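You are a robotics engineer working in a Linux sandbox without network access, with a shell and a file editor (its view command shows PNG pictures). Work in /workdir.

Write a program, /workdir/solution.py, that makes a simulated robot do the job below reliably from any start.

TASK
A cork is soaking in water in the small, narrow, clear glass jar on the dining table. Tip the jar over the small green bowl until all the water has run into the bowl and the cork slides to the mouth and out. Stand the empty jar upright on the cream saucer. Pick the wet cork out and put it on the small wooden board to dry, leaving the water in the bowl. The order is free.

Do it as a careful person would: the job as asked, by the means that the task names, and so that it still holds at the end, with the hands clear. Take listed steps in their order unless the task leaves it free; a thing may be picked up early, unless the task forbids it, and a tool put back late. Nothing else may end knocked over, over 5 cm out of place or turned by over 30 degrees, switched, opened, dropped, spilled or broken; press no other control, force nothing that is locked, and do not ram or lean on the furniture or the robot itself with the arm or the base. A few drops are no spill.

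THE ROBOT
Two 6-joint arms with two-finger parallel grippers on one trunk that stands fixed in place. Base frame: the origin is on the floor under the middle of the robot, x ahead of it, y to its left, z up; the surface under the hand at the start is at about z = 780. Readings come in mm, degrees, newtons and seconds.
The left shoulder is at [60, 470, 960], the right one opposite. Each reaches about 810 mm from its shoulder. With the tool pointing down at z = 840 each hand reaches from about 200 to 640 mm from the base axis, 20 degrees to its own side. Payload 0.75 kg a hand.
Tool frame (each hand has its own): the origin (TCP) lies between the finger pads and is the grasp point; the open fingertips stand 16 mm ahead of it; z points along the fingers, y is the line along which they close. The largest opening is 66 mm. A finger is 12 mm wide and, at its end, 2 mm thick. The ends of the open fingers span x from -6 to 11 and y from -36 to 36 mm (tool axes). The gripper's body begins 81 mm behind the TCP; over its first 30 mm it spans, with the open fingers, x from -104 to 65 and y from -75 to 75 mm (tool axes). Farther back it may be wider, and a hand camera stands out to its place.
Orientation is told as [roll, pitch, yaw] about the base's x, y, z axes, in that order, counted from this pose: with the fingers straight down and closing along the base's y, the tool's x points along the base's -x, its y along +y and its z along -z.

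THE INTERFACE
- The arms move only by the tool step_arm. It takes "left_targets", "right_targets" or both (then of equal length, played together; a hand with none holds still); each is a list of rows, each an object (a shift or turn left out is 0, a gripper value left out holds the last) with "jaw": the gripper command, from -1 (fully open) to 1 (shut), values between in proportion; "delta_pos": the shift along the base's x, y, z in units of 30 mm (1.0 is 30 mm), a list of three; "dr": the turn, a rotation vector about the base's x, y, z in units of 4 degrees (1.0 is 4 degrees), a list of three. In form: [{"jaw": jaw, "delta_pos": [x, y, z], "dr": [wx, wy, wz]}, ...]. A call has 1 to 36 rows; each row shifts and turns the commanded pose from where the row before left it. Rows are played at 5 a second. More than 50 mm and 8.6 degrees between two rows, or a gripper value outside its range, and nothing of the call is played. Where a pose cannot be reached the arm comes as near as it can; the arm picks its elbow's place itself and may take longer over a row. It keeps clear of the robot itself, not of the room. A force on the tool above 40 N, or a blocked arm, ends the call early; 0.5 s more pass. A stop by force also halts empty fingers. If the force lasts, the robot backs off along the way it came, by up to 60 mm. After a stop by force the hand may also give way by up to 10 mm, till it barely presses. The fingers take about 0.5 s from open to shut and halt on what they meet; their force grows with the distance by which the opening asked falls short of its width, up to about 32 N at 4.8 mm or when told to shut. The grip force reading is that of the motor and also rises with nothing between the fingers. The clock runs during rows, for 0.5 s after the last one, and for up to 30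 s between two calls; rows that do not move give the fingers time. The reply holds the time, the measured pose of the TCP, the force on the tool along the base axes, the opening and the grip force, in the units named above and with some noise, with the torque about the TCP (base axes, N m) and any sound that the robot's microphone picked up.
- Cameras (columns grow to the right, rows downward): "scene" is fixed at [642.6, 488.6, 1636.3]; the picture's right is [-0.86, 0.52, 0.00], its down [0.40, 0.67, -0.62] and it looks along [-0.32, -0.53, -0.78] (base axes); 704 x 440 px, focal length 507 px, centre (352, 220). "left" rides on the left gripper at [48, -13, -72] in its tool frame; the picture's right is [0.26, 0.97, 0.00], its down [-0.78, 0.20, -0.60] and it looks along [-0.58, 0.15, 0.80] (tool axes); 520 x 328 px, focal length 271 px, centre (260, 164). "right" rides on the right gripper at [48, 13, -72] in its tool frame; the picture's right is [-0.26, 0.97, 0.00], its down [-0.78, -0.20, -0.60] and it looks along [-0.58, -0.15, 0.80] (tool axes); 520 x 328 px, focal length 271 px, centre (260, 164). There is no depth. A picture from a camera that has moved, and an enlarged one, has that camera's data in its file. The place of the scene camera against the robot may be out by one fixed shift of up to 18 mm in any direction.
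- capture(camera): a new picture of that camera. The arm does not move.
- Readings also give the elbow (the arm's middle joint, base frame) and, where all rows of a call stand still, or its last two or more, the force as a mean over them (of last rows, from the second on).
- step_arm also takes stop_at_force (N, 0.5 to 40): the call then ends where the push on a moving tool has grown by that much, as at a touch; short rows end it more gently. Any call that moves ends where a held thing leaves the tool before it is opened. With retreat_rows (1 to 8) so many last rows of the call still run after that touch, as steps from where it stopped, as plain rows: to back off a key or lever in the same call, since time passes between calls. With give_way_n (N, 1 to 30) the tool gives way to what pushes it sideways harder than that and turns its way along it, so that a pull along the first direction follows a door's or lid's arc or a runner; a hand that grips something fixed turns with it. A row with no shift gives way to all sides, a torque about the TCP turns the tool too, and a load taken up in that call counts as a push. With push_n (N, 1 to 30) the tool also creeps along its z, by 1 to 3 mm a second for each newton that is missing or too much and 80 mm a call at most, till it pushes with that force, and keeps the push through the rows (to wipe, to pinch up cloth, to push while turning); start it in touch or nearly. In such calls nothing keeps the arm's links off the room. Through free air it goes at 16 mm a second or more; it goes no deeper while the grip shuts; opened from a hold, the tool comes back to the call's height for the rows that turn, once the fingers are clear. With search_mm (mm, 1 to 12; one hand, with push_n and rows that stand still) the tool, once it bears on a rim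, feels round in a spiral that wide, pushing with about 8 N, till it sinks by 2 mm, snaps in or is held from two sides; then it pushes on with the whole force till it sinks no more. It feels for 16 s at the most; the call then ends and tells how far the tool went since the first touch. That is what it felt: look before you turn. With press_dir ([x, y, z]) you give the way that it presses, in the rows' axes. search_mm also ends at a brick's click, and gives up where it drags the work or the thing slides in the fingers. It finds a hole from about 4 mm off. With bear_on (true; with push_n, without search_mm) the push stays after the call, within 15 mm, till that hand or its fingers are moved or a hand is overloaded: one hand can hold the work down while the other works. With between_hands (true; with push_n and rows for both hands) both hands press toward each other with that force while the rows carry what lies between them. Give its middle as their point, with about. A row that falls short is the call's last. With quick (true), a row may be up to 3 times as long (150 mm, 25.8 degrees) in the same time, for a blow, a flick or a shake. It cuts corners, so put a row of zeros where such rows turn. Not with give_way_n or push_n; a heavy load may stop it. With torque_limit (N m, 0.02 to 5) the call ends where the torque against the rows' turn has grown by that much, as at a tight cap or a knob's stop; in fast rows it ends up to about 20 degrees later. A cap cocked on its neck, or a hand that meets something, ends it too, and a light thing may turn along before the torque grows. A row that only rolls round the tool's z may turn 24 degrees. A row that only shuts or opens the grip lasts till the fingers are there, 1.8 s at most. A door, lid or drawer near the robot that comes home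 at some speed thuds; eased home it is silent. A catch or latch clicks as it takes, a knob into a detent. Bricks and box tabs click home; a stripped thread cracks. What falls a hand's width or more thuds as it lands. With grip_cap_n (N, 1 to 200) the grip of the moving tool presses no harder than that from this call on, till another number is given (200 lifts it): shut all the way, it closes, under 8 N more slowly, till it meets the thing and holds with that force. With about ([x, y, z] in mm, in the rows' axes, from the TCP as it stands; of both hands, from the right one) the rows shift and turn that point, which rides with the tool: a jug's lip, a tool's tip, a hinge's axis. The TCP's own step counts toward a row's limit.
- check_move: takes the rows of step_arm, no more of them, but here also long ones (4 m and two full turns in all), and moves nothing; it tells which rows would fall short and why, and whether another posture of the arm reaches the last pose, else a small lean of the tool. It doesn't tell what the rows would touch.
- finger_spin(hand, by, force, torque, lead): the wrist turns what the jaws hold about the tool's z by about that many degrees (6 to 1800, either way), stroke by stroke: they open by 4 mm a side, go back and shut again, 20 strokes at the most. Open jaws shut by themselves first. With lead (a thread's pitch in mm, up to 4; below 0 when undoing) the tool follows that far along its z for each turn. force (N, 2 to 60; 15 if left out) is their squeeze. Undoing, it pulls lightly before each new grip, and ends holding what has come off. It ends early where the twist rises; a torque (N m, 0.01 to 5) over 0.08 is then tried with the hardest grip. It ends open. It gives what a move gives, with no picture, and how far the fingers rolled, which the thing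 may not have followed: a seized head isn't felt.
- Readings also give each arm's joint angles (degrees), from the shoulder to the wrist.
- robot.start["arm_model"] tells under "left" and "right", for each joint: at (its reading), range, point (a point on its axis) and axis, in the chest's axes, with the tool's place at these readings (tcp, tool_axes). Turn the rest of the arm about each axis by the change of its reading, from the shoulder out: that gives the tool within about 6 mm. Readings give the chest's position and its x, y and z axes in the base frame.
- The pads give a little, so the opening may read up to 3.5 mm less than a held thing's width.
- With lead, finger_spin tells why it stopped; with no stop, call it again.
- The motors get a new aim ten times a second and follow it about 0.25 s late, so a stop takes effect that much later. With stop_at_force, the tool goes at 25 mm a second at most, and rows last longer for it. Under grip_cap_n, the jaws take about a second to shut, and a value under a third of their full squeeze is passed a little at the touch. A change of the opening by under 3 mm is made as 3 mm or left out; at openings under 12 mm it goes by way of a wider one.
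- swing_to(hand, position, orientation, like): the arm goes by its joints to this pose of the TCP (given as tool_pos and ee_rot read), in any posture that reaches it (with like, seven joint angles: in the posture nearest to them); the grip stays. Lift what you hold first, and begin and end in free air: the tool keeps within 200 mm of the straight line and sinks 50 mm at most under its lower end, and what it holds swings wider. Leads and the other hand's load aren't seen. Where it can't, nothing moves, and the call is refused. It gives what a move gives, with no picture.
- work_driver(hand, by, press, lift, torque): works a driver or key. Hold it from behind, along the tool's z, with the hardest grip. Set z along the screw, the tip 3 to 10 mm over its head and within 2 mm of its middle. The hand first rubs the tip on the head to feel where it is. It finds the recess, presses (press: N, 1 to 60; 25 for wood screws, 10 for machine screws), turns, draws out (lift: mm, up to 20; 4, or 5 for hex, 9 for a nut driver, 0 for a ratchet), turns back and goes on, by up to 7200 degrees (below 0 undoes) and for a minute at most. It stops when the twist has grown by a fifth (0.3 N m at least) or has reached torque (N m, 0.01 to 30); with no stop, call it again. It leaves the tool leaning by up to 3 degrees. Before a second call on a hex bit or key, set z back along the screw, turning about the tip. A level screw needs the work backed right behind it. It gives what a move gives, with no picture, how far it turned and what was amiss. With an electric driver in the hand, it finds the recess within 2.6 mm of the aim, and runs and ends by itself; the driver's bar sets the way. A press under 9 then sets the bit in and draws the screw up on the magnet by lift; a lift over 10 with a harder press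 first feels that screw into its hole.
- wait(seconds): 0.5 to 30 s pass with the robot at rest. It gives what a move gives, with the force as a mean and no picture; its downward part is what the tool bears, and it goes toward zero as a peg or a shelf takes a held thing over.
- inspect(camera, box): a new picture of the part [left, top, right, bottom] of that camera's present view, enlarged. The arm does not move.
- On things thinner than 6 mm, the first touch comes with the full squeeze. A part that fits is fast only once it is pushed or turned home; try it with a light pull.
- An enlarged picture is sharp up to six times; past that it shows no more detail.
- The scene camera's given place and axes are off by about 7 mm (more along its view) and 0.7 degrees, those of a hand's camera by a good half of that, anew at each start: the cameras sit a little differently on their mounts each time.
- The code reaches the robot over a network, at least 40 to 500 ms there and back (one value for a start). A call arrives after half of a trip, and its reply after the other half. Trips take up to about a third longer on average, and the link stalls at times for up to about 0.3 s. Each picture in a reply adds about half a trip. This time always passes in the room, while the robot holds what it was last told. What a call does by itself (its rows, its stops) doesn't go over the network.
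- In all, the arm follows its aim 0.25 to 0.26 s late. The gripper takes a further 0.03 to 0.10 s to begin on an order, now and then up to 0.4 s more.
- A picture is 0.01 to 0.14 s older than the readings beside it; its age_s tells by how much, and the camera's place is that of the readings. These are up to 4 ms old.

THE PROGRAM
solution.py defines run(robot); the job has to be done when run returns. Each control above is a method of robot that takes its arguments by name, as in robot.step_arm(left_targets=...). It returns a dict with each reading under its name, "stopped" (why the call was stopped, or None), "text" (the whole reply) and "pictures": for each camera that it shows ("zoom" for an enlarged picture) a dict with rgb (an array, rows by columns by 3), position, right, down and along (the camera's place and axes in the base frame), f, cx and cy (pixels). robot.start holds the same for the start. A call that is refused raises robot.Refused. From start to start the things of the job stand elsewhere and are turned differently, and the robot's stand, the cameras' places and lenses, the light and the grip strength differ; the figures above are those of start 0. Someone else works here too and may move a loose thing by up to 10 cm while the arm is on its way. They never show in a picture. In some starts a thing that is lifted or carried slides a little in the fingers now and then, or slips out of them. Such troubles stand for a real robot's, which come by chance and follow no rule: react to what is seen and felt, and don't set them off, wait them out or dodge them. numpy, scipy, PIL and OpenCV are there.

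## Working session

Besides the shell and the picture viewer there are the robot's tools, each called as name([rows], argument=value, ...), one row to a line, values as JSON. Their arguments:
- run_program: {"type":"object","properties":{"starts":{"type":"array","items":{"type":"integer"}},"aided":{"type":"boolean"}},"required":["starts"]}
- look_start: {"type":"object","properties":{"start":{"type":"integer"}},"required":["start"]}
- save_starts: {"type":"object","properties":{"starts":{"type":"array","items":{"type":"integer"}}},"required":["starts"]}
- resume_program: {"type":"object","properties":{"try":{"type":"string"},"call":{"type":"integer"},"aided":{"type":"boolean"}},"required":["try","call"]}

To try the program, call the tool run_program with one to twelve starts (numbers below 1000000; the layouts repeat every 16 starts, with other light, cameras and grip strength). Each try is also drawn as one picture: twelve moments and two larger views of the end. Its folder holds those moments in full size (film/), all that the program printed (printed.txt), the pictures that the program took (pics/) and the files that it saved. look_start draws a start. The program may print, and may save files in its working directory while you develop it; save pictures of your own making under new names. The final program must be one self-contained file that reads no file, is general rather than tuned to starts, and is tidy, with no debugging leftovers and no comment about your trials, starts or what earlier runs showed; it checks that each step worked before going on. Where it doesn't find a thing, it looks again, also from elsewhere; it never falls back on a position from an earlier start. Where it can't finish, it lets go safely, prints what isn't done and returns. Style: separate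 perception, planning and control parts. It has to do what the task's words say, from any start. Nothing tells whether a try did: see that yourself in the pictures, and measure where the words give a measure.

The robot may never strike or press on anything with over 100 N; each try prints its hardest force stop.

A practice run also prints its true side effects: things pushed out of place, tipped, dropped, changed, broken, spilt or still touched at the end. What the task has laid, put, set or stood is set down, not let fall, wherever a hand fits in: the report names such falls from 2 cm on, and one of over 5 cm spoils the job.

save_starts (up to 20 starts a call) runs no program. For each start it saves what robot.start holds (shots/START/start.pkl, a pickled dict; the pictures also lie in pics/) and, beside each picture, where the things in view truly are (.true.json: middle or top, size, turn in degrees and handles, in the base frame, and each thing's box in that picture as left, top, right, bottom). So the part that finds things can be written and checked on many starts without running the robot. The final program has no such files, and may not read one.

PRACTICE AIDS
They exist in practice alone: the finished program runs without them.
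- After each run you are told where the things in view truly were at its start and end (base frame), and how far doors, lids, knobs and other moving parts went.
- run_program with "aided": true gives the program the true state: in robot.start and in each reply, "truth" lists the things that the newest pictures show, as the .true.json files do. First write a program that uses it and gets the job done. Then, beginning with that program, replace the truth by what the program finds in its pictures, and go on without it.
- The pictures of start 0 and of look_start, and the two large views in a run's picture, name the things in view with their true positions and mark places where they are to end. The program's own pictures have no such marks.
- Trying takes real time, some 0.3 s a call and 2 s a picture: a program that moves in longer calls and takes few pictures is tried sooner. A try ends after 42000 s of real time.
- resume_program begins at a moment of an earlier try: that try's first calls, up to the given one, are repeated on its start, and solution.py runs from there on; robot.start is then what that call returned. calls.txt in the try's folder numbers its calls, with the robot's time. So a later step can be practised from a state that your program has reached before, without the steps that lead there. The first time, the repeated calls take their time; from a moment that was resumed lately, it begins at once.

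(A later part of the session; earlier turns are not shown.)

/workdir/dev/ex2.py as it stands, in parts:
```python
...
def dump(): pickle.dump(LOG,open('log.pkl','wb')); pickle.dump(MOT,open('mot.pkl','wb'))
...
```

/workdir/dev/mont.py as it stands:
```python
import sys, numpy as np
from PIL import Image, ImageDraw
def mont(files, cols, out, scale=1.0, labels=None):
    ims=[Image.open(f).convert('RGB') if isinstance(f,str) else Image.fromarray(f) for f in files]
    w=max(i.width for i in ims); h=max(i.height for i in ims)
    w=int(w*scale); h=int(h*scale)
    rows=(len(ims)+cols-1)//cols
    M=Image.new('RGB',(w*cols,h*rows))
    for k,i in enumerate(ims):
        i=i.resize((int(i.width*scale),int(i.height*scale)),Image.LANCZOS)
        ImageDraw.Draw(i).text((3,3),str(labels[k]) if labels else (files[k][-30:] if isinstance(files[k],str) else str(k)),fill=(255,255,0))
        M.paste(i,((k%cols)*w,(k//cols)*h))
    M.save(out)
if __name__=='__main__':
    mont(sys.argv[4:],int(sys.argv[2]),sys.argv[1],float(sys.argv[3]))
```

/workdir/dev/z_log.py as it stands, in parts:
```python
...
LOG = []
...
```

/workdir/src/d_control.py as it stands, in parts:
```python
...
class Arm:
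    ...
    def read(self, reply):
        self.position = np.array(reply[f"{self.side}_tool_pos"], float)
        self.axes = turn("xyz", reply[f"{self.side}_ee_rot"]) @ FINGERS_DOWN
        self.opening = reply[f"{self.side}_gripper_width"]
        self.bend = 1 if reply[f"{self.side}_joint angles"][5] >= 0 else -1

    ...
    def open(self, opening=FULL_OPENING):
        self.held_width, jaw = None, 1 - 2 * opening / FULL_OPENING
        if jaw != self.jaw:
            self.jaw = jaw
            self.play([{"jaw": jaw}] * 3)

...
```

```bash
cd /workdir; cat src/c_plan.py src/d_control.py
```

```text
# ======================================================================== planning

class Kinematics:
    """One six-joint arm in closed form. The bend is the sign of the wrist's pitch."""
    LEVEL = tool_axes(0, 0)

    def __init__(self, start, side):
        model = start["arm_model"][side]
        point = np.array(model["point"])
        upper_arm, outward = point[3] - point[1], level(heading_of(model["tcp"] - point[1]))
        self.shoulder = point[1] + start["chest position"]
        self.upper = np.linalg.norm(upper_arm)
        self.fore = np.linalg.norm(point[5] - point[3])
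        self.hand = np.linalg.norm(model["tcp"] - point[5])
        self.crank = np.degrees(np.arctan2(upper_arm @ outward, upper_arm[2])) - model["at"][1]
        self.mirror = -np.sign(model["axis"][0][2])
        self.signs = np.array([-self.mirror, 1, 1, -self.mirror, 1, -self.mirror])
        self.limits = np.delete(model["range"], 2, axis=0)

    def bearing(self, place):
        return heading_of(place - self.shoulder)

    def wrist(self, position, axes):
        return position - self.hand * axes[:, 2] - self.shoulder

    def spare_reach(self, position, axes):
        return self.upper + self.fore - np.linalg.norm(self.wrist(position, axes))

    def joints(self, position, axes, bend):
        """The joint angles for a pose, or for the nearest one when it is too far."""
        wrist = self.wrist(position, axes)
        span = np.linalg.norm(wrist)
        yaw, chord = heading_of(wrist), np.degrees(np.arccos(wrist[2] / span))
        at_shoulder, at_wrist = (np.degrees(np.arccos(np.clip((a * a + span ** 2 - b * b) / (2 * a * span), -1, 1)))
                                 for a, b in ((self.upper, self.fore), (self.fore, self.upper)))
        rest = turn("ZY", [yaw, chord + at_wrist - 90]).T @ axes @ self.LEVEL.T
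        wrist_angles = np.degrees([np.arctan2(bend * rest[1, 0], -bend * rest[2, 0]),
                                   bend * np.arccos(np.clip(rest[0, 0], -1, 1)),
                                   np.arctan2(bend * rest[0, 1], bend * rest[0, 2])])
        arm_angles = [yaw, chord - at_shoulder - self.crank, at_shoulder + at_wrist + self.crank]
        return np.r_[arm_angles, wrist_angles] * self.signs

    def pose(self, joints):
        q = joints * self.signs
        upper, fore = turn("ZY", [q[0], q[1] + self.crank - 90]), turn("ZY", [q[0], q[1] + q[2] - 90])
        axes = fore @ turn("XYX", q[3:]) @ self.LEVEL
        return self.shoulder + self.upper * upper[:, 0] + self.fore * fore[:, 0] + self.hand * axes[:, 2], axes

    def slack(self, position, axes, bend):
        """How far a pose is from joint limits, a straight wrist and a stretched elbow; below 0 is out of reach."""
        joints = self.joints(position, axes, bend)
        return min((joints - self.limits[:, 0]).min(), (self.limits[:, 1] - joints).min(),
                   abs(joints[4]) - 5, (self.spare_reach(position, axes) - 3) / 3)

    def paced(self, postures, slowness=1):
        """Postures for the rows after the first. A nearly straight elbow reads its friction as force: go slowly."""
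        rows = []
        for before, after in zip(postures, postures[1:]):
            elbow_step = max(1.5, (min(before[2], after[2]) - self.crank) / 10)
            count = slowness * (1 + int(max(abs(after[2] - before[2]) / elbow_step, abs(after - before).max() / 12)))
            rows.extend(np.linspace(before, after, count + 1)[1:])
        return rows


JAR_BEND, CORK_BEND = -1, 1
JAR_DIP, JAR_GRIP_HEIGHT = 35.0, 67.0
SWERVES = (20, 25, 30, 15, 35, 12, 40, 50)
CORK_OPENING = 40.0
FINGERTIP = 16.0
EASY_SPARE_REACH, EASY_SLACK = 32.0, 9.0

GRIPPER_BODY = np.vstack([lattice([-25, 25], np.linspace(-75, 75, 7), [-81, -111]),
                          lattice([-95, -60], [-24, 0, 24], [-81]), lattice([-104], [-24, 0, 24], [-102, -111]),
                          lattice([45, 65], [-30, 0, 30], [-66, -81, -111])])
JAR_IN_HAND = tool_axes(0, JAR_DIP, 180)


def held_jar(radius=JAR_RADIUS, low=0.0, high=JAR_HEIGHT):
    """Points on the gripped jar, in tool axes."""
    return (rings([(radius, z) for z in np.linspace(low, high, 5)], 16) - JAR_GRIP_HEIGHT * UP) @ JAR_IN_HAND


def hand_points(opening):
    """Points on the fingers' backs and the gripper's body, in tool axes."""
    fingers = [lattice(np.interp(z, [-57, FINGERTIP], [24, 6]) * np.array([-1, 1]),
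                       (opening / 2 + np.interp(z, [-57, FINGERTIP], [29, 2])) * np.array([-1, 1]), [z])
               for z in np.linspace(FINGERTIP, -57, 6)]
    return np.vstack(fingers + [GRIPPER_BODY])


def headroom(points, things):
    """The least height of the points over the table and the things, which are taken a little wider."""
    ground = np.zeros(len(points))
    for thing in things:
        radius, height = apart(thing.body, 0 * UP).max(), thing.body[:, 2].max()
        ground = np.maximum(ground, np.interp(apart(points, thing.place), [radius + 15, radius + 40], [height, 0]))
    return (points[:, 2] - TABLE_Z - ground).min()


def drawn_in(kin, position, axes, most):
    """The position, brought nearer to the shoulder till the elbow is well bent."""
    back = np.clip(EASY_SPARE_REACH - kin.spare_reach(position, axes), 0, most)
    return position - back * level(heading_of(kin.wrist(position, axes)))


def jar_axes(kin, place, swerve, dip=JAR_DIP, roll=0.0):
    """The side grip, camera uppermost. The swerve from the shoulder's bearing keeps the wrist bent.

    Rolling tips the jar's mouth away from the robot, so that its foot swings over the table's free edge.
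    """
    return tool_axes(kin.bearing(place) - kin.mirror * swerve, dip, 180 - kin.mirror * roll)


def upright_jar_pose(kin, foot, height, things):
    """The hand's pose that much over its grip on a jar standing at the foot."""
    position = foot + JAR_GRIP_HEIGHT * UP

    def merit(swerve):
        axes = jar_axes(kin, foot, swerve)
        slack = min(kin.slack(position + lift * UP, axes, JAR_BEND) for lift in (0, 100))
        return min(slack, headroom(hand_points(FULL_OPENING) @ axes.T + position, things) - 5, EASY_SLACK)

    axes = jar_axes(kin, foot, max(SWERVES, key=merit))
    return drawn_in(kin, position + height * UP, axes, max(0.0, height - 60)), axes


def pour_pose(kin, bowl, swerve, roll, last_dip):
    """The lowest safe pose at that roll with the jar's lip near the middle of the bowl."""
    dip = np.interp(roll, [60, 175], [JAR_DIP, last_dip])
    axes = jar_axes(kin, bowl.place, swerve, dip, roll)
    jar_up = axes @ JAR_IN_HAND[2]
    tilt = np.arccos(min(1.0, jar_up[2]))
    flow = level(heading_of(jar_axes(kin, bowl.place, swerve, dip, max(roll, 60)) @ JAR_IN_HAND[2]))
    lip = (JAR_HEIGHT - JAR_GRIP_HEIGHT) * jar_up + JAR_RADIUS * (flow * np.cos(tilt) - UP * np.sin(tilt))
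    position = bowl.place + flow * np.interp(np.degrees(tilt), [0, 70], [JAR_RADIUS, -10]) - lip + 90 * UP
    position = drawn_in(kin, position, axes, np.interp(np.degrees(tilt), [0, 65, 110], [60, 20, 12]))
    points = np.vstack([hand_points(2 * JAR_RADIUS), held_jar()]) @ axes.T + position
    rim_error = bowl.place[2] - TABLE_Z
    return position + (22 + rim_error - headroom(points, [bowl])) * UP, axes


def pour_path(kin, bowl, last_dip):
    """Poses, one for each row, that turn the jar mouth down: slowly while the water runs."""
    def slack(swerve):
        return min(min(kin.slack(*pour_pose(kin, bowl, swerve, roll, last_dip), JAR_BEND)
                       for roll in np.linspace(0, 175, 8)), EASY_SLACK)

    swerve = max(SWERVES, key=slack)
    if slack(swerve) < 0:
        raise Trouble("the bowl is out of reach for pouring")
    rolls = np.r_[np.arange(0, 70, 7), np.arange(70, 130, 3), np.linspace(130, 175, 10)]
    return [pour_pose(kin, bowl, swerve, roll, last_dip) for roll in rolls]


def steep_axes(kin, place, heading):
    """Fingers down with the tool's x against the heading, tilted away from the shoulder as the reach needs."""
    for tilt in range(0, 45, 3):
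        axes = turn_by(level(kin.bearing(place) - 90) * tilt) @ tool_axes(heading, 90)
        if min(kin.slack(place + lift * UP, axes, CORK_BEND) for lift in (0, 130)) > EASY_SLACK:
            break
    return axes


def overhead_pose(kin, place, height, axes=None):
    """A pose that much over the place, drawn back so that the fingers do not hide it."""
    axes = steep_axes(kin, place, kin.bearing(place)) if axes is None else axes
    position = place + height * UP + level(heading_of(axes[:, 0])) * 0.4 * max(0.0, height - 60)
    return drawn_in(kin, position, axes, max(0.0, height - 100)), axes


def cork_axes(kin, cork, heading):
    """The fingers close across a lying cork; of its two ends, the one nearer to the heading is taken."""
    if cork.body is LYING_CORK:
        heading += (cork.yaw - heading + 90) % 180 - 90
    return steep_axes(kin, cork.place, heading)


def cork_grip_point(cork, axes, bowl):
    """A point under the cork's top; in the bowl, shifted inward as far as the inner finger can spare."""
    point = at_height(cork.place, cork.points()[:, 2].max() - 12)
    if cork.shape is not CORK_IN_BOWL or cork.body is not LYING_CORK:
        return point
    along, across = (level(heading_of(axes[:, k])) for k in (0, 1))
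    inward, play = bowl.place - point, CORK_OPENING / 2 - CORK_RADIUS - 5
    return point + across * np.clip(inward @ across / 4, -play, play) + along * np.clip(inward @ along / 4, -4, 4)


def straight(start, end, speed):
    """Poses, one for each row, that ease along a straight line. The speed is in mm for a row."""
    shift, twist = end[0] - start[0], turn_between(start[1], end[1])
    count = int(np.ceil(max(np.linalg.norm(shift), 5 * np.linalg.norm(twist), 1.0) / speed))
    shares = np.sin(np.arange(1, count + 1) / count * np.pi / 2) ** 2
    return [(start[0] + share * shift, turn_by(share * twist) @ start[1]) for share in shares]


# ======================================================================== control

JOINT_PLAY = np.array([0.07, 1.0, 0.36, 0.0, 0.0, 0.0])


class Arm:
    """One arm with its gripper and camera.

    Each joint is aimed past its goal: by its play in the way it is going, to overcome friction,
    and by a trim that is learned from where the last free move ended.
    """

    def __init__(self, robot, side):
        self.robot, self.side = robot, side
        self.kin = Kinematics(robot.start, side)
        self.read(robot.start)
        self.aim = self.goal = self.pose
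        self.way, self.trim = np.zeros(6), np.zeros(6)
        self.jaw = -1.0
        self.held_width = self.taken_at = None
        camera = View.of(robot.start["pictures"][side])
        self.camera_place, self.camera_axes = self.axes.T @ (camera.position - self.position), camera.axes @ self.axes
        self.camera_shift, self.camera_score = np.zeros(3), 0.6

    @property
    def pose(self):
        return self.position, self.axes

    @property
    def joints(self):
        return self.kin.joints(*self.pose, self.bend)

    @property
    def holding(self):
        return self.held_width is not None

    def read(self, reply):
        self.position = np.array(reply[f"{self.side}_tool_pos"], float)
        self.axes = turn("xyz", reply[f"{self.side}_ee_rot"]) @ FINGERS_DOWN
        self.opening = reply[f"{self.side}_gripper_width"]
        self.bend = 1 if reply[f"{self.side}_joint angles"][5] >= 0 else -1

    # ---------------------------------------------------------------- moving

    def rows_along(self, postures):
        rows, passed = [], self.joints
        for joints in postures:
            moving = np.abs(joints - passed) > 0.1
            self.way = np.where(moving, np.sign(joints - passed), self.way)
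            passed = np.where(moving, joints, passed)
            aim = self.kin.pose(joints + self.trim + self.way * JOINT_PLAY)
            shift, twist = aim[0] - self.aim[0], turn_between(self.aim[1], aim[1])
            count = 1 + int(max(np.linalg.norm(shift) / 49, np.linalg.norm(twist) / 8.5))
            rows += [{"jaw": self.jaw, "delta_pos": list(shift / count / 30), "dr": list(twist / count / 4)}] * count
            self.aim = aim
        return rows + [{"jaw": self.jaw}]

    def play(self, rows, **options):
        """Tells whether all the rows were played."""
        for first in range(0, len(rows), 36):
            reply = self.robot.step_arm(**{f"{self.side}_targets": rows[first:first + 36]}, **options)
            self.read(reply)
            if reply["stopped"]:
                self.aim = self.pose
                self.read(self.robot.step_arm(**{f"{self.side}_targets": [{"jaw": self.jaw}] * 5}))
            if self.holding and self.opening < self.held_width - 6:
                self.held_width = None
                raise Slip(f"the {self.side} hand lost its hold")
            if reply["stopped"]:
                return False
        return True

    def follow(self, poses, in_free_air=True):
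        """Tells whether the arm got through. In free air a stop is put down to friction, and it goes on slowly."""
        if min(self.kin.slack(*pose, self.bend) for pose in poses) < -1:
            raise Trouble(f"the {self.side} arm cannot reach that far")
        postures = [self.kin.joints(*pose, self.bend) for pose in poses]
        self.goal = poses[-1]
        for slowness in (1, 2, 3) if in_free_air else (1,):
            if self.play(self.rows_along(self.kin.paced([self.joints] + postures, slowness))):
                self.trim += np.clip(postures[-1] - self.joints, -2, 2) * in_free_air
                return True
            postures = postures[np.linalg.norm(np.array(postures) - self.joints, axis=1).argmin():]
        if in_free_air:
            raise Trouble(f"the {self.side} arm is blocked")
        return False

    def move(self, position, axes, speed=28.0):
        self.follow(straight(self.pose, (position, axes), speed))

    def rise(self, z):
        if self.position[2] < z - 8:
            self.move(drawn_in(self.kin, at_height(self.position, z), self.axes, 10.0), self.axes, 16.0)

    def travel(self, position, axes, bend):
        """Go to a pose in free air, by way of the joints if the wrist has to bend the other way."""
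        if bend != self.bend:
            self.rise(TABLE_Z + 240)
            self.swing(at_height(position, max(position[2], TABLE_Z + 240)), axes, bend)
        self.rise(position[2] - 40)
        if np.linalg.norm(position - self.position) + angle_between(self.axes, axes) > 20:
            self.move(position, axes)

    def swing(self, position, axes, bend):
        joints, before = self.kin.joints(position, axes, bend), self.joints
        angles = Rotation.from_matrix(axes @ FINGERS_DOWN).as_euler("xyz", degrees=True)
        try:
            reply = self.robot.swing_to(hand=self.side, position=list(position), orientation=list(angles),
                                        like=list(np.insert(joints, 2, 0.0)))
        except self.robot.Refused as refusal:
            raise Trouble(f"the {self.side} arm cannot swing there") from refusal
        self.read(reply)
        if reply["stopped"] or self.bend != bend:
            self.aim = self.pose
            raise Trouble(f"the {self.side} arm did not finish its swing")
        self.aim = self.goal = position, axes
        self.way = np.sign(joints - before)
        self.trim = joints - self.joints - self.way * JOINT_PLAY

    def descend(self, position, axes):
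        """Line up over the goal, then go straight down."""
        for _ in range(3):
            if apart(position, self.position) < 2.5 and angle_between(self.axes, axes) < 3:
                break
            self.move(at_height(position, max(position[2], self.position[2] - 3)), axes)
        if not self.follow(straight(self.pose, (position, axes), 9.0), in_free_air=False):
            raise Trouble(f"the {self.side} hand met something on its way down")

    def touch_down(self, lowest_z):
        """Sink in short steps till the hand no longer follows. Tells whether it touched."""
        position, axes = self.goal
        least_lag = self.position[2] - position[2]
        while position[2] > lowest_z + 0.5:
            position = at_height(position, max(position[2] - 4, lowest_z))
            if not self.follow([(position, axes)], in_free_air=False):
                return True
            least_lag = min(least_lag, self.position[2] - position[2])
            if self.position[2] - position[2] > least_lag + 3.0:
                return True
        return False

    # ---------------------------------------------------------------- the gripper

    def open(self, opening=FULL_OPENING):
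        self.held_width, jaw = None, 1 - 2 * opening / FULL_OPENING
        if jaw != self.jaw:
            self.jaw = jaw
            self.play([{"jaw": jaw}] * 3)

    def grip(self, force, width):
        """Shut the fingers on something of that width."""
        self.jaw = 1.0
        self.play([{"jaw": self.jaw}] * 3, grip_cap_n=force)
        if not width - 8 < self.opening < width + 4:
            raise Trouble(f"the {self.side} hand missed its grip")
        self.held_width, self.taken_at = self.opening, self.pose

    def let_go(self, opening):
        """Open if shut, and draw the fingers out backward and up."""
        if self.jaw == 1.0:
            self.open(opening)
        if self.position[2] < TABLE_Z + 120:
            self.move(self.position - 45 * self.axes[:, 2] + 15 * UP, self.axes, 12.0)
        self.rise(TABLE_Z + 170)

    def set_down(self, position, axes, opening):
        """Lower what is held till it rests, which should be near that pose, and let go."""
        self.descend(position + 12 * UP, axes)
        if not self.touch_down(position[2] - 25):
            raise Trouble(f"nothing was felt under the {self.side} hand")
        self.let_go(opening)

    # ---------------------------------------------------------------- the camera

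    def view(self):
        """A picture from the hand. The open fingers in it tell how the camera sits on its mount."""
        view = View.of(self.robot.capture(camera=self.side)["pictures"][self.side])
        axes = view.axes.T @ self.camera_axes
        view.pivot = view.position - axes @ self.camera_place
        if self.camera_score < 0.93 and self.opening > FULL_OPENING - 2:
            shift, score = mount_shift(view, axes, self.opening)
            if score > self.camera_score:
                self.camera_shift, self.camera_score = shift, score
        view.position = view.position + axes @ self.camera_shift
        view.free = without_fingers(view, axes, self.opening)
        return view
```

```bash
cd /workdir; cat src/e_job.py dev/z_log.py dev/build.sh
```

```text
# ======================================================================== the job

LOOKOUT_HEIGHT = 200.0


class Hand:
    """What both hands' steps share. Each step looks before it acts, checks the outcome and can be begun again."""
    bend = opening = rest_height = None

    def __init__(self, robot, side, things):
        self.robot, self.arm, self.things = robot, Arm(robot, side), things

    def pose_over(self, place, height):
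        raise NotImplementedError

    def lookouts(self, shape, near, height):
        """Places and heights to look from: over the place, where the scene camera points to, then all around."""
        yield near, height
        if height < LOOKOUT_HEIGHT - 30:
            yield near, LOOKOUT_HEIGHT
        if shape in self.things:
            seen = survey(self.robot.capture(camera="scene"), shape)
            if seen.sure:
                yield seen.place, LOOKOUT_HEIGHT
        for radius in (90, 220):
            for heading in range(0, 360, 60):
                place = near + radius * level(heading)
                if place[0] > TABLE_EDGE_X:
                    yield place, LOOKOUT_HEIGHT

    def seek(self, shape, near, first_height):
        for place, height in self.lookouts(shape, near, first_height):
            pose = self.pose_over(place, height)
            if self.arm.kin.slack(*pose, self.bend) > 0:
                self.arm.travel(*pose, self.bend)
                seen = find(self.arm.view(), shape, place, MOVED_AT_MOST)
                if seen.sure:
                    return seen
        raise Trouble(f"the {shape.name} was not found")

    def approach(self, shape, near, heights):
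        """Come down over a thing, looking at each height, and start over if it has moved."""
        for _ in range(4):
            seen = self.seek(shape, at_height(near, TABLE_Z), heights[0])
            for height in heights[1:]:
                self.arm.move(*self.pose_over(seen.place, height))
                closer = find(self.arm.view(), shape, seen.place, MOVED_AT_MOST)
                if not closer.sure or apart(closer.place, seen.place) > 30:
                    near = closer.place if closer.sure else seen.place
                    break
                seen = closer
            else:
                return seen
        raise Trouble(f"the {shape.name} could not be kept in sight")

    def visit(self, shape, heights):
        """Approach the bowl, the saucer or the board, and note where it is."""
        self.things[shape] = self.approach(shape, self.things[shape].place, heights)
        return self.things[shape]

    def clear(self):
        """Put back whatever the hand still holds, and take the hand out of the way."""
        arm = self.arm
        if arm.holding:
            position, axes = arm.taken_at
            arm.travel(position + 120 * UP, axes, self.bend)
            arm.set_down(position, axes, self.opening)
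        arm.let_go(self.opening)
        rest = at_height(arm.kin.shoulder + 440 * level(-12 * arm.kin.mirror), TABLE_Z)
        arm.travel(*self.pose_over(rest, self.rest_height), self.bend)


class JarHand(Hand):
    bend, opening, rest_height = JAR_BEND, FULL_OPENING, 200.0

    def __init__(self, robot, side, things):
        super().__init__(robot, side, things)
        self.jar_place = (things[BOWL].place + things[SAUCER].place) / 2
        self.tipped = False

    def pose_over(self, place, height):
        return upright_jar_pose(self.arm.kin, place, height, self.things.values())

    def hold_jar(self):
        arm = self.arm
        if not arm.holding:
            arm.let_go(self.opening)
            self.jar_place = self.approach(JAR, self.jar_place, (180, 105, 60)).place
            arm.descend(*self.pose_over(self.jar_place, 0))
            arm.grip(30, 2 * JAR_RADIUS)
        arm.rise(TABLE_Z + JAR_GRIP_HEIGHT + 110)

    def cork_in_jar(self):
        view = self.arm.view()
        return cork_share(view, held_jar(JAR_RADIUS - 5, 5, 40) @ self.arm.axes.T + view.pivot)

    def pour(self):
        arm = self.arm
        self.hold_jar()
        for last_dip in (6.0, -5.0, -12.0):
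            bowl = self.visit(BOWL, (115, 100))
            cork_before = self.cork_in_jar()
            path = pour_path(arm.kin, bowl, last_dip)
            arm.follow(straight(arm.pose, path[0], 20.0) + path[1:8])
            again = find(arm.view(), BOWL, bowl.place, MOVED_AT_MOST)
            arm.follow(path[8:22])
            self.tipped = True
            arm.follow(path[22:] + path[-1:] * 9)
            arm.follow([(position + 10 * UP, axes) for position, axes in path[:10:-2] + path[10::-1]])
            if self.cork_in_jar() < max(0.05, cork_before / 2):
                return
        raise Trouble("the cork does not leave the jar")

    def stand_jar(self):
        self.hold_jar()
        self.jar_place = self.visit(SAUCER, (115, 75)).place + SAUCER_FLOOR * UP
        self.arm.set_down(*self.pose_over(self.jar_place, 0), self.opening)
        if not find(self.arm.view(), JAR_ON_SAUCER, self.jar_place, 20).sure:
            raise Trouble("the jar is not seen standing on the saucer")


class CorkHand(Hand):
    bend, opening, rest_height = CORK_BEND, CORK_OPENING, 260.0

    def __init__(self, robot, side, things):
        super().__init__(robot, side, things)
        self.cork = None

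    def pose_over(self, place, height):
        """A held cork keeps the orientation in which it lay."""
        return overhead_pose(self.arm.kin, place, height, self.arm.taken_at[1] if self.arm.holding else None)

    def cork_in_bowl(self):
        floor = self.visit(BOWL, (190, 125)).place + BOWL_FLOOR * UP
        return find(self.arm.view(), CORK_IN_BOWL, floor, 45)

    def cork_on_board(self):
        top = self.visit(BOARD, (160,)).place + BOARD_HEIGHT * UP
        return find(self.arm.view(), CORK_ON_BOARD, top, 70)

    def locate_cork(self):
        """In the bowl, else on the board, else on the cloth around where it was lost."""
        near = at_height(self.arm.position if self.cork else self.things[BOWL].place, TABLE_Z)
        for look in (self.cork_in_bowl, self.cork_on_board):
            cork = look()
            if cork.sure:
                return cork
        return self.seek(CORK_ON_CLOTH, near, LOOKOUT_HEIGHT)

    def take(self, cork):
        arm = self.arm
        axes = cork_axes(arm.kin, cork, arm.kin.bearing(cork.place))
        for height in (80, 33):
            arm.move(*overhead_pose(arm.kin, cork.place, cork.body[:, 2].max() + height, axes))
            cork, before = find(arm.view(), cork.shape, cork.place, 40), cork
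            if not cork.sure or apart(cork.place, before.place) > 25:
                raise Trouble("the cork could not be kept in sight")
            axes = cork_axes(arm.kin, cork, heading_of(-axes[:, 0]))
            arm.open(self.opening)
        self.cork = cork
        point = cork_grip_point(cork, axes, self.things[BOWL])
        arm.descend(point + 14 * UP, axes)
        if arm.touch_down(point[2]):
            arm.follow([(at_height(point, arm.position[2]), axes)], in_free_air=False)
        arm.grip(15, 2 * CORK_RADIUS)

    def dry_cork(self):
        arm = self.arm
        if not arm.holding:
            arm.let_go(self.opening)
            arm.open()
            self.take(self.locate_cork())
        arm.rise(TABLE_Z + 125)
        top = self.visit(BOARD, (150, 130)).place + BOARD_HEIGHT * UP
        position, axes = arm.taken_at
        arm.set_down(top + (position[2] - self.cork.place[2]) * UP, axes, self.opening)
        arm.open()
        if not self.cork_on_board().sure:
            raise Trouble("the cork is not seen on the board")


def attempt(step, tries):
    """Tells whether the step worked in that many tries."""
    for _ in range(tries):
        try:
            step()
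            return True
        except Trouble as trouble:
            print(f"Trouble: {trouble}.")
    return False


def run(robot):
    things = {shape: survey(robot.start, shape) for shape in (BOWL, SAUCER, BOARD)}
    left, right = JarHand(robot, "left", things), CorkHand(robot, "right", things)
    attempt(right.clear, 2)
    done = {"pour the water and the cork into the bowl": attempt(left.pour, 4),
            "stand the jar on the saucer": attempt(left.stand_jar, 4),
            "clear the left hand": attempt(left.clear, 2),
            "put the cork on the board": left.tipped and attempt(right.dry_cork, 6),
            "clear the right hand": attempt(right.clear, 2)}
    for step, worked in done.items():
        print(f"{'Done' if worked else 'NOT DONE'}: {step}.")


# ---------------- development logging
import pickle, time, traceback
np.set_printoptions(suppress=True, linewidth=220, precision=1)
LOG = []
_run, _find, _follow, _share, _view = run, find, Arm.follow, cork_share, Arm.view
class Proxy:
    def __init__(s, robot): s.r = robot; s.start = robot.start; s.Refused = robot.Refused; s.n = 0; s.clock = 0
    def __getattr__(s, name):
        def call(**kw):
            r = getattr(s.r, name)(**kw); s.n += 1; s.clock = r.get('clock', s.clock)
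            LOG.append(('call', s.n, name, kw, {k: v for k, v in r.items() if k != 'pictures'}))
            extra = [l for l in r['text'].split('\n') if l and 'clock' in r and not l.startswith(('left_', 'right_', 'chest', 'clock', 'truth')) and 'allow a turn' not in l]
            if extra or r['stopped']: print('   TEXT', r['stopped'], extra)
            if 'truth' in r:
                for t in r['truth']:
                    if 'foot_top_z' in t:
                        now = (np.array(t['centre']), t.get('tilt')); old = TRUE.get(t['name'])
                        if old is None or np.linalg.norm(now[0] - old[0]) > 1.9 or abs(now[1] - old[1]) > 2:
                            if t['name'] in ('glass jar', 'cork', 'bowl', 'saucer', 'wooden board') or old: print('      true', t['name'], now[0], 'tilt', now[1], 'yaw', t['yaw'])
                            TRUE[t['name']] = now
            if name == 'step_arm' and len({tuple(x) for x in kw.get('left_targets', kw.get('right_targets'))}) == 1:
                side = 'left' if 'left_targets' in kw else 'right'; print('#%d jaw' % s.n, r[side + '_gripper_width'], r[side + '_grip_force'], r[side + '_tool_pos'])
            return r
        return call
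TRUE = {}
def find(view, shape, near, radius, *a, **k):
    t = time.process_time(); s = _find(view, shape, near, radius, *a, **k); bi = [i for i, b in enumerate(shape.bodies) if b is s.body][0]
    print('#%d   find %s %.2f' % (PX.n, shape.name, s.score), 'b%d' % bi, s.place, 'yaw %.0f' % s.yaw, 'lean', np.array(s.lean), 'moved', s.place - near, '%.2fs' % (time.process_time() - t))
    LOG.append(('find', PX.n, [n for n, v in globals().items() if v is shape][0], dict(view.__dict__, rgb=view.rgb.astype(np.uint8), free=np.packbits(view.free)), (near, radius, a, k), (s.place, s.yaw, s.score, s.lean, bi)))
    return s
def cork_share(view, points):
    x = _share(view, points); print('#%d   cork share %.3f' % (PX.n, x))
    LOG.append(('share', PX.n, dict(view.__dict__, rgb=view.rgb.astype(np.uint8), free=np.packbits(view.free)), points, x)); return x
def follow(s, poses, in_free_air=True):
    q0 = s.kin.joints(*s.pose, s.bend); trim = s.trim.copy(); way = s.way.copy()
    try: return _follow(s, poses, in_free_air)
    finally:
        q = s.kin.joints(*s.pose, s.bend); qd = s.kin.joints(*poses[-1], s.bend); r = [x for x in LOG if x[0] == 'call'][-1][4]
        LOG.append(('move', PX.n, s.side, q0, qd, q, s.kin.joints(*s.aim, s.bend), way, s.way.copy(), trim, in_free_air))
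        print('#%d %s t=%.1f n=%d' % (PX.n, s.side[0], PX.clock, len(poses)), poses[-1][0], 'err', s.position - poses[-1][0], 'dq', q - qd, 'way', ''.join('-0+'[int(w) + 1] for w in s.way), 'F', r.get(s.side + '_wrist_force'), 'w', s.opening)
def view(s):
    old = s.camera_score; v = _view(s)
    if s.camera_score != old: print('      mount', s.side, s.camera_shift, '%.2f' % s.camera_score)
    return v
Arm.follow, Arm.view = follow, view
def run(robot):
    global PX
    PX = Proxy(robot); LOG.append(('start', robot.start))
    for t in robot.start.get('truth', []):
        if t['name'] in ('glass jar', 'cork', 'bowl', 'saucer', 'wooden board'): TRUE[t['name']] = (np.array(t['centre']), t['tilt']); print('      true', t['name'], t['centre'])
    try: _run(PX)
    except Exception: print(traceback.format_exc())
    finally: pickle.dump(LOG, open('log.pkl', 'wb'))
#!/bin/bash
cd /workdir; cat src/*.py > solution.py; [ "$1" = dev ] && cat dev/z_log.py >> solution.py; python -m py_compile solution.py && rm -rf __pycache__; wc -l solution.py
```

```bash
cd /workdir/dev; cat inhand.py; cat common.py | head -60; ls ../runs/005_start19 ../runs/005_start19/pics | head -80
```

```text
"""where the held thing is in the (read) tool frame, call by call"""
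from common import *
for d in sys.argv[2:]:
    LOG=pickle.load(open(f'/workdir/runs/{d}/log.pkl','rb')); side,name=('left','glass jar') if sys.argv[1]=='jar' else ('right','cork'); out=[]
    for x in LOG:
        if x[0]=='call' and side+'_tool_pos' in x[4] and 10<x[4][side+'_gripper_width']<(55 if side=='left' else 27):
            r=x[4]; T={t['name']:t for t in r.get('truth',[])}
            if name in T:
                A=gt.rot_of(r[side+'_ee_rot']); 
                if side=='left': A=A@JAR_IN_HAND.T
                v=A.T@(T[name]['centre']-np.array(r[side+'_tool_pos'])); out.append('#%d(%.0f %.0f %.0f t%d w%.1f)'%(x[1],*v,T[name]['tilt'],r[side+'_gripper_width']))
    print(d,' '.join(out))
import sys,pickle,json,time,glob,os; sys.path.insert(0,'/workdir/dev')
import gt
from mont import mont
import types
S=types.ModuleType('S'); sys.modules['S']=S
exec(compile(''.join(open(f).read() for f in sorted(glob.glob('/workdir/src/*.py'))),'S.py','exec'),S.__dict__)
from S import *
np.set_printoptions(suppress=True,linewidth=220,precision=1)
NAMES={'jar':'glass jar','bowl':'bowl','saucer':'saucer','board':'wooden board','cork':'cork'}
def hand_view(pic,start,side,opening=66,shift=None):
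    v0=View.of(start['pictures'][side]); A0=gt.rot_of(start[side+'_ee_rot']); v=View.of(pic)
    M=v.axes.T@v0.axes; axes=M@A0; v.pivot=v.position+M@(start[side+'_tool_pos']-v0.position); sc=None
    if shift is None: shift,sc=mount_shift(v,axes,opening)
    v.position=v.position+axes@shift; v.free=without_fingers(v,axes,opening)
    return v,axes,shift,sc
def draw(v,sights,k=1):
    im=v.rgb.astype(np.uint8).copy(); im[~v.free]=im[~v.free]//2+np.array([0,0,60],np.uint8)
    if k!=1: im=cv2.resize(im,None,fx=k,fy=k,interpolation=cv2.INTER_CUBIC)
    for s in sights:
        l=v.leaned(s.lean); u=(l.project(outline(l,s.points(),40)[0])+.5)*k-.5
        for p in u: cv2.circle(im,tuple(np.clip(p*8,-1e5,1e5).astype(int)),6,(255,0,255) if s.score>=s.shape.least_score else (0,255,255),-1,cv2.LINE_AA,3)
        cv2.putText(im,'%s %.2f'%(s.shape.name,s.score),tuple(np.clip(u.min(0),10,1500).astype(int)),0,.4,(255,255,255))
    return im
../runs/005_start19:
calls.txt
film
film.png
log.pkl
pics
printed.txt
solution.py

../runs/005_start19/pics:
000_left.json
000_left.png
000_right.json
000_right.png
000_scene.json
000_scene.png
004_left.json
004_left.png
007_left.json
007_left.png
009_left.json
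009_left.png
020_left.json
020_left.png
022_left.json
022_left.png
025_left.json
025_left.png
036_left.json
036_left.png
039_left.json
039_left.png
041_left.json
041_left.png
052_left.json
052_left.png
054_left.json
054_left.png
057_left.json
057_left.png
063_left.json
063_left.png
065_left.json
065_left.png
067_left.json
067_left.png
069_left.json
069_left.png
076_left.json
076_left.png
079_left.json
079_left.png
082_left.json
082_left.png
095_left.json
095_left.png
100_right.json
100_right.png
102_right.json
102_right.png
103_right.json
103_right.png
106_right.json
106_right.png
109_right.json
109_right.png
122_right.json
122_right.png
124_right.json
124_right.png
143_right.json
143_right.png
144_right.json
144_right.png
```

```bash
cd /workdir/dev; python inhand.py jar ../runs/005_start{16,19,21,30} 2>&1 | cut -c1-200 | head -120
```

```text
../runs/005_start16 #9(6 5 -24 t1 w47.3) #10(7 7 -20 t1 w47.3) #11(7 7 -20 t4 w47.0) #13(7 7 -20 t2 w47.0) #16(9 1 -18 t39 w47.0) #18(8 1 -20 t84 w47.0) #19(9 -1 -20 t135 w47.0) #20(9 6 -20 t7 w46.7) 
../runs/005_start19 #9(2 1 -20 t0 w47.3) #22(-1 0 -23 t0 w47.3) #34(2 -1 -22 t1 w49.0) #46(3 -0 -22 t0 w49.6) #47(2 0 -22 t1 w49.6) #48(3 0 -22 t0 w49.6) #50(3 0 -22 t1 w49.6) #53(2 -1 -22 t39 w49.6) 
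../runs/005_start21 #10(1 -14 -25 t0 w47.3) #11(-1 -13 -27 t2 w47.3) #12(-0 -12 -27 t0 w47.3) #14(-0 -13 -28 t0 w47.3) #17(-4 -7 -36 t39 w47.3) #19(-5 2 -40 t82 w47.3) #20(5 16 -31 t125 w46.9) #21(6 -
../runs/005_start30 #10(-2 27 -21 t0 w46.9) #11(3 26 -15 t1 w46.9)
```

```bash
cd /workdir/dev; python - <<'E'
s=open('z_log.py').read()
s=s.replace("LOG = []\n","LOG = []\n_print = print\nLINES = []\ndef print(*a):\n    line = ' '.join(str(x) for x in a); LINES.append(line)\n    if line.startswith(('Trouble', 'NOT DONE', 'Traceback')): _print('#%d' % PX.n, line)\n",1)
s=s.replace("and 'allow a turn' not in l]","and 'allow a turn' not in l and 'stops so far' not in l]")
s=s.replace("    finally: pickle.dump(LOG, open('log.pkl', 'wb'))","    finally: pickle.dump(LOG, open('log.pkl', 'wb')); open('log.txt', 'w').write('\\n'.join(LINES) + '\\n')")
open('z_log.py','w').write(s)
E
python inhand.py jar 005_start{16,18,19,21,23,24,25,27,28,29,30,31} 2>&1 | cut -c1-420; sed -n 1,75p ../runs/005_start19/printed.txt | cut -c1-220
```

```text
005_start16 #9(6 5 -24 t1 w47.3) #10(7 7 -20 t1 w47.3) #11(7 7 -20 t4 w47.0) #13(7 7 -20 t2 w47.0) #16(9 1 -18 t39 w47.0) #18(8 1 -20 t84 w47.0) #19(9 -1 -20 t135 w47.0) #20(9 6 -20 t7 w46.7) #22(9 6 -18 t7 w46.7) #23(9 6 -26 t10 w47.0) #25(9 5 -27 t9 w47.0) #27(8 5 -27 t9 w47.0) #28(8 3 -31 t10 w47.0) #29(7 3 -31 t10 w47.0) #30(7 3 -31 t10 w47.0)
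005_start18 #10(1 -0 -17 t1 w47.5) #11(-1 -2 -17 t2 w47.5) #12(-1 -3 -17 t2 w47.5) #14(-1 -3 -17 t1 w47.5) #17(-4 -4 -20 t42 w47.1) #19(-4 -5 -21 t89 w47.1) #20(-6 -2 -24 t141 w47.1) #21(-2 -3 -18 t5 w46.8) #23(-2 -3 -18 t5 w46.8) #24(-2 -3 -19 t6 w46.8) #26(-1 -2 -18 t5 w46.8) #28(-1 -1 -18 t5 w46.8) #29(-1 0 -18 t5 w46.8) #30(-0 0 -18 t5 w46.8) #31(-0 1 -18 t5 w46.8) #32(-1 1 -18 t5 w46.8) #33(-1 0 -17 t4 w46.8)
005_start19 #9(2 1 -20 t0 w47.3) #22(-1 0 -23 t0 w47.3) #34(2 -1 -22 t1 w49.0) #46(3 -0 -22 t0 w49.6) #47(2 0 -22 t1 w49.6) #48(3 0 -22 t0 w49.6) #50(3 0 -22 t1 w49.6) #53(2 -1 -22 t39 w49.6) #55(2 -1 -23 t85 w49.6) #56(2 -0 -24 t139 w49.6) #57(-2 2 -20 t1 w47.6) #59(-2 2 -20 t1 w47.6) #60(-2 1 -20 t5 w47.6) #62(-2 2 -21 t4 w47.6) #64(-2 2 -20 t5 w47.6) #65(-2 2 -21 t5 w47.6) #66(-2 2 -21 t5 w47.6) #67(-2 2 -21 t5 w4
005_start21 #10(1 -14 -25 t0 w47.3) #11(-1 -13 -27 t2 w47.3) #12(-0 -12 -27 t0 w47.3) #14(-0 -13 -28 t0 w47.3) #17(-4 -7 -36 t39 w47.3) #19(-5 2 -40 t82 w47.3) #20(5 16 -31 t125 w46.9) #21(6 -13 -36 t15 w47.3) #23(4 -13 -35 t16 w47.3) #25(6 -13 -34 t16 w47.3) #27(7 -14 -33 t17 w47.3) #28(6 -14 -33 t16 w47.3)
005_start23 #10(-7 -22 -20 t0 w46.9) #11(-14 -23 -27 t3 w46.9) #12(-13 -23 -28 t3 w46.9) #14(-15 -22 -29 t4 w46.9) #17(-24 -10 -41 t40 w46.9) #19(-26 -2 -44 t88 w46.9) #20(-21 16 -38 t145 w46.9) #21(-13 -23 -29 t1 w46.9) #23(-13 -22 -29 t1 w46.9) #24(-10 -23 -24 t4 w46.9) #26(-7 -20 -22 t4 w46.9) #28(-8 -20 -21 t4 w46.9) #29(-4 -16 -18 t5 w46.9) #30(-4 -16 -18 t5 w46.9) #31(-5 -15 -17 t5 w46.9) #32(-5 -15 -17 t3 w46.
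005_start24 #9(-1 6 -24 t0 w47.4) #10(1 4 -22 t0 w47.4) #11(-0 4 -22 t1 w47.4) #13(0 4 -22 t1 w47.4) #16(1 1 -21 t41 w47.4) #18(2 -1 -20 t87 w47.4) #19(-0 -6 -23 t137 w47.4) #20(1 3 -22 t2 w47.4) #22(0 5 -22 t2 w47.0) #24(0 6 -23 t1 w47.0) #26(-0 6 -23 t0 w47.0) #27(-0 6 -24 t0 w47.0) #28(-0 6 -23 t0 w47.0) #29(-1 5 -24 t0 w47.0)
005_start25 #9(1 6 -22 t0 w47.1) #10(3 6 -22 t1 w47.1) #11(5 5 -22 t4 w46.9) #13(4 6 -23 t4 w46.9) #16(8 6 -22 t38 w46.9) #18(11 0 -19 t81 w46.9) #19(7 -8 -23 t129 w46.9) #20(6 6 -25 t10 w46.9) #22(6 6 -26 t9 w46.9) #23(7 4 -33 t13 w46.9) #25(7 5 -32 t11 w46.9) #27(6 5 -32 t11 w46.9) #28(5 5 -35 t13 w47.1) #29(4 6 -34 t12 w47.1)
005_start27 #10(-4 9 -12 t0 w46.5) #11(-1 9 -10 t0 w46.5) #12(0 9 -8 t1 w46.5) #14(-0 9 -9 t1 w46.5) #17(3 5 -4 t39 w46.5) #19(5 1 -0 t85 w46.5) #20(2 -7 -4 t137 w46.5) #21(-0 9 -8 t2 w46.5) #23(-0 9 -9 t1 w46.5) #24(-1 8 -10 t1 w46.5) #26(-2 8 -10 t1 w46.5) #28(-3 7 -11 t0 w46.5) #29(-3 8 -11 t0 w46.5) #30(-3 7 -11 t0 w46.5) #31(-3 7 -11 t0 w46.5) #32(-3 7 -12 t0 w46.5) #33(-3 7 -11 t0 w46.5) #34(-3 7 -12 t0 w46.5) 
005_start28 #10(-1 -9 -16 t0 w46.8) #11(-1 -6 -16 t1 w46.8) #12(-0 -6 -18 t1 w46.8) #14(-0 -5 -18 t0 w46.8) #17(-2 -0 -20 t38 w46.8) #19(-2 8 -19 t84 w46.8) #20(3 12 -9 t135 w46.8) #21(-0 -5 -17 t1 w46.8) #23(-1 -5 -17 t1 w46.8) #24(-1 -8 -15 t2 w46.8) #26(-1 -8 -15 t1 w46.8) #28(-2 -8 -15 t1 w46.8) #29(-1 -9 -14 t1 w46.8) #30(-1 -9 -13 t1 w46.8) #31(-1 -10 -14 t1 w46.8) #32(-1 -9 -13 t1 w46.8) #33(-1 -9 -14 t1 w46.8
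005_start29 #10(-1 6 -17 t1 w47.3) #11(-2 2 -18 t1 w47.3) #12(-3 1 -19 t2 w47.0) #14(-3 1 -19 t2 w47.0) #17(-2 1 -18 t41 w47.0) #19(-0 -5 -16 t88 w47.0) #20(-7 -12 -25 t140 w47.0) #21(-2 1 -20 t3 w47.0) #23(-2 1 -19 t3 w47.0) #24(1 1 -26 t10 w46.8) #26(1 4 -27 t10 w46.8) #28(1 4 -31 t11 w47.0) #29(1 7 -31 t10 w47.0) #30(-1 7 -31 t9 w47.0)
005_start30 #10(-2 27 -21 t0 w46.9) #11(3 26 -15 t1 w46.9)
005_start31 #10(-3 -0 -22 t1 w46.7) #11(-3 -1 -21 t1 w46.7) #12(-3 -0 -21 t1 w46.7) #14(-4 0 -22 t1 w46.7) #17(-4 1 -22 t39 w46.7) #19(-3 2 -21 t85 w46.7) #20(-3 2 -21 t138 w46.7) #21(-3 0 -22 t1 w46.7) #23(-3 -0 -21 t1 w46.7) #25(-3 -0 -21 t1 w46.7) #27(-3 -1 -21 t1 w46.7) #28(-3 -0 -21 t1 w46.7) #29(-3 -1 -21 t1 w46.7) #30(-3 0 -20 t1 w46.7) #31(-4 -0 -21 t1 w46.7) #32(-3 0 -21 t1 w46.7) #33(-3 -0 -20 t1 w46.7)
      true glass jar [470.0, 120.0, 828.0]
      true bowl [396.0, -33.0, 812.0]
      true saucer [470.0, 280.0, 789.0]
      true wooden board [470.0, -230.0, 791.0]
#0   find bowl 0.75 b0 [405.2 -56.3 781. ] yaw 94 lean [0. 0.] moved [-44.8 -56.3  -0. ] 0.85s
#0   find saucer 1.00 b0 [478.9 251.6 781. ] yaw 4 lean [0. 0.] moved [ 28.9 251.6  -0. ] 0.29s
#0   find board 0.77 b0 [ 478.  -251.5  781. ] yaw 90 lean [0. 0.] moved [  28.  -251.5   -0. ] 1.63s
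#1 r t=6.9 n=13 [ 412.1 -395.2 1041. ] err [-1.6 -0.6  0.9] dq [-0.7  0.3 -0.5  1.1  1.2 -0.4] way -+-+-- F [-12.0, -1.1, -5.4] w 66.0
      true cork [470. 120. 811.] tilt 36 yaw -91.0
      mount left [ 9.  -4.3 -4.4] 0.79
#3   find jar 0.96 b0 [466.1 115.9 778.5] yaw -5 lean [-0.7 -0.8] moved [24.  18.3 -2.5] 0.28s
#4 l t=13.4 n=3 [466.1 115.9 950.5] err [ 2.  -4.6  6.4] dq [ 0.   0.2 -1.2 -0.5 -0.9 -0. ] way -++++- F [2.0, -0.1, 5.3] w 66.0
#5   find jar 0.96 b0 [467.2 118.  782.1] yaw 1 lean [ 0.1 -0.5] moved [1.1 2.1 3.5] 0.28s
#6 l t=16.0 n=2 [467.2 118.  909.1] err [ 0.4  0.8 -0.3] dq [-0.2  0.   0.  -0.1 -0.2 -0.1] way -++++- F [1.8, -0.4, 4.9] w 66.0
      mount left [ 9.2 -4.5 -4.4] 1.00
#7   find jar 0.87 b0 [469.8 119.7 784.1] yaw -3 lean [ 0.7 -1.8] moved [2.7 1.7 2.1] 0.26s
#8 l t=19.4 n=7 [469.8 119.7 851.1] err [-1.1  1.5 -1.9] dq [ 0.1 -0.1  0.4  0.4  0.4 -0.2] way -+++-- F [2.1, -2.9, 5.7] w 66.0
#9 jaw 47.3 25.1 [469.3, 121.5, 848.2]
   TEXT stopped in row 7 (left hand): the held thing left the tool; the commanded pose is now the measured one ['stopped in row 7 (left hand): the held thing left the tool; the commanded pose is now the measured one']
#11 jaw 0.0 17.5 [468.9, 121.9, 954.9]
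#11 l t=25.8 n=7 [469.3 121.5 958. ] err [-0.4  0.4 -3.1] dq [ 0.1  0.1  0.5  1.5  0.6 -1.3] way -----+ F [3.7, -1.2, 1.6] w 0.0
Trouble: the left hand lost its hold.
#12 jaw 66.0 0.0 [468.8, 122.0, 954.8]
#13 l t=29.4 n=3 [468.8 122.  988. ] err [1.7 0.2 9.3] dq [ 0.  -0.8 -0.1  0.7  0.6 -0.1] way -----+ F [-0.9, -0.4, -7.8] w 66.0
#14 l t=30.9 n=2 [ 469.8  119.7 1028. ] err [-1.  -0.7 -1. ] dq [ 0.2  0.   0.1 -0.3  0.   0.3] way -----+ F [0.0, -1.8, -9.2] w 66.0
#15   find jar 0.92 b0 [470.1 119.  781.9] yaw -0 lean [ 0.5 -2.4] moved [ 0.2 -0.7  0.9] 0.28s
#16 l t=33.7 n=3 [470.1 119.  953.9] err [-2.5 -0.7  3.8] dq [ 0.  -0.5  0.1 -0.6 -0.6  0.6] way -++++- F [1.2, -1.3, 5.5] w 66.0
#17   find jar 0.92 b0 [470.4 121.1 784.5] yaw 1 lean [ 0.8 -2.4] moved [0.3 2.1 2.6] 0.29s
#18 l t=36.1 n=2 [470.4 121.1 911.5] err [ 1.4  2.6 -1.4] dq [-0.2  0.   0.2  0.4  0.4 -0.7] way -++++- F [-1.4, 0.4, 2.8] w 66.0
#19   find jar 0.86 b0 [470.1 120.9 784.3] yaw -1 lean [ 0.9 -1.6] moved [-0.3 -0.2 -0.3] 0.19s
#20 l t=38.2 n=1 [470.1 120.9 907.1] err [-0.1  1.  -1.5] dq [ 0.  -0.   0.1 -0.4  0.4  0.3] way ++++-- F [-3.7, 2.8, 3.4] w 66.0
#21 l t=40.7 n=7 [470.1 120.9 851.3] err [ 0.7 -0.7  0. ] dq [ 0.   0.1 -0.2 -0.1  0.1  0.4] way ++++-- F [2.7, -1.1, 5.9] w 66.0
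#22 jaw 47.3 24.6 [470.3, 120.3, 851.0]
   TEXT stopped in row 6 (left hand): the held thing left the tool; the commanded pose is now the measured one ['stopped in row 6 (left hand): the held thing left the tool; the commanded pose is now the measured one']
      true glass jar [468. 123. 828.] tilt 0 yaw -71.0
      true cork [468. 123. 810.] tilt 38 yaw -94.0
#24 jaw 0.0 18.1 [470.4, 118.5, 945.2]
#24 l t=46.8 n=7 [470.3 120.3 958. ] err [  0.1  -1.8 -12.8] dq [ 0.1  1.6  0.6  5.1  0.3 -5.2] way +----+ F [0.1, -1.1, 0.1] w 0.0
Trouble: the left hand lost its hold.
#25 jaw 66.0 0.0 [470.4, 118.4, 945.4]
#26 l t=50.4 n=3 [470.4 118.4 988. ] err [ 0.7 -2.6 -0.5] dq [ 0.1  0.4 -0.3  1.3 -0.2 -1.1] way +----+ F [-0.5, -1.8, -8.3] w 66.0
#27 l t=51.9 n=2 [ 470.1  120.9 1028. ] err [ 1.  -0.7  0.5] dq [ 0.1  0.1 -0.2 -0.2  0.3  0.1] way -----+ F [-1.0, -1.0, -8.4] w 66.0
#28   find jar 0.87 b0 [460.3 120.4 779. ] yaw 1 lean [0.9 0.3] moved [-9.8 -0.5 -2. ] 0.26s
#29 l t=54.6 n=3 [460.3 120.4 951. ] err [-2.3 -0.5  2.1] dq [ 0.1 -0.4  0.3  0.1 -0.3  0.1] way +++++- F [2.4, 1.3, 6.1] w 66.0
#30   find jar 0.98 b0 [467.1 122.  783.2] yaw 0 lean [ 0.5 -1.7] moved [6.8 1.7 4.2] 0.26s
#31 l t=57.0 n=2 [467.1 122.  910.2] err [ 0.5 -0.7  0.3] dq [-0.   0.1 -0.3 -0.6 -0.2  0.7] way -++++- F [-0.3, -0.8, 4.5] w 66.0
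#32   find jar 0.90 b0 [468.  121.9 783.6] yaw -2 lean [ 0.5 -2.3] moved [ 0.9 -0.1  0.4] 0.24s
#33 l t=60.3 n=7 [468.  121.9 850.6] err [-0.2  3.5 -0.9] dq [-0.2 -0.2  0.6  0.9  0.  -1.2] way -+++-- F [0.3, -1.8, 4.6] w 66.0
#34 jaw 49.0 25.5 [467.6, 125.4, 849.6]
   TEXT stopped in row 6 (left hand): the held thing left the tool; the commanded pose is now the measured one ['stopped in row 6 (left hand): the held thing left the tool; the commanded pose is now the measured one']
      true glass jar [465. 127. 828.] tilt 0 yaw -62.0
      true cork [465. 127. 810.] tilt 38 yaw -76.0
#36 jaw 0.0 19.5 [468.6, 126.2, 944.2]
#36 l t=66.4 n=7 [467.6 125.4 958. ] err [  1.    0.8 -13.8] dq [-0.1  1.5  0.9  5.5  0.4 -5.8] way -----+ F [-2.6, 1.1, -1.0] w 0.0
Trouble: the left hand lost its hold.
#37 jaw 65.6 0.0 [468.7, 126.1, 944.3]
#38 l t=70.2 n=3 [468.7 126.1 988. ] err [ 1.9  1.  -1.9] dq [-0.2  0.3  0.2  1.7  0.3 -2. ] way -----+ F [1.6, -1.4, -9.0] w 65.6
#39 l t=71.7 n=2 [ 468.   121.9 1028. ] err [ 2.1  1.1 -0.9] dq [-0.2  0.3 -0.5 -1.2 -0.4  0.9] way +----+ F [1.2, -1.0, -9.1] w 65.6
#40   find jar 0.87 b0 [461.5 127.7 780.9] yaw 0 lean [ 1.8 -0.9] moved [-6.5  5.8 -0.1] 0.29s
#41 l t=74.5 n=3 [461.5 127.7 952.9] err [-3.4 -1.7  2.9] dq [ 0.3 -0.5  0.1 -0.6 -0.3  0.9] way +++++- F [2.7, -1.2, 5.5] w 65.6
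#42   find jar 0.95 b0 [464.2 126.6 783.4] yaw 1 lean [ 0.9 -1.4] moved [ 2.7 -1.2  2.5] 0.30s
#43 l t=76.9 n=2 [464.2 126.6 910.4] err [-0.3  0.1  0. ] dq [-0.  -0.   0.1  0.4 -0.1 -0.5] way -++++- F [1.7, -1.0, 4.6] w 65.6
#44   find jar 0.85 b0 [465.1 127.1 784.7] yaw -0 lean [ 1.  -1.8] moved [1.  0.5 1.3] 0.18s
#45 l t=80.1 n=7 [465.1 127.1 851.7] err [-1.   2.2 -0.8] dq [ 0.  -0.3  0.5  0.8  0.4 -0.7] way -+++-- F [2.4, -2.0, 4.9] w 65.6
#46 jaw 49.6 25.5 [463.6, 129.4, 850.4]
      true glass jar [467. 130. 930.] tilt 1 yaw -61.0
      true cork [467. 130. 912.] tilt 38 yaw -75.0
#47 l t=84.4 n=7 [463.6 129.4 958. ] err [ 2.1  2.1 -6. ] dq [-0.1  0.6  0.1  0.1  0.6 -0. ] way -----+ F [2.3, -0.9, -10.0] w 49.6
      true glass jar [405. -59. 940.] tilt 0 yaw -79.0
      true cork [405. -59. 922.] tilt 38 yaw -93.0
#48 l t=87.0 n=8 [405.2 -56.3 963. ] err [-0.9 -0.  -0.9] dq [ 0.1 -0.1  0.3  0.2  0.3 -0.3] way ++---+ F [-11.7, 12.9, -1.3] w 49.6
#49   find bowl 0.35 b0 [389.4 -35.4 787.2] yaw 120 lean [ 0. -0.] moved [-15.8  20.8   6.2] 0.13s
      true glass jar [388. -40. 929.] tilt 1 yaw -80.0
      true cork [388. -40. 911.] tilt 38 yaw -93.0
#50 l t=89.3 n=1 [389.4 -35.4 954.2] err [-2.1 -2.1 -3.4] dq [ 0.1  0.6 -0.4 -0.4 -0.6  0.5] way --+++- F [12.8, -15.6, -5.5] w 49.6
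```

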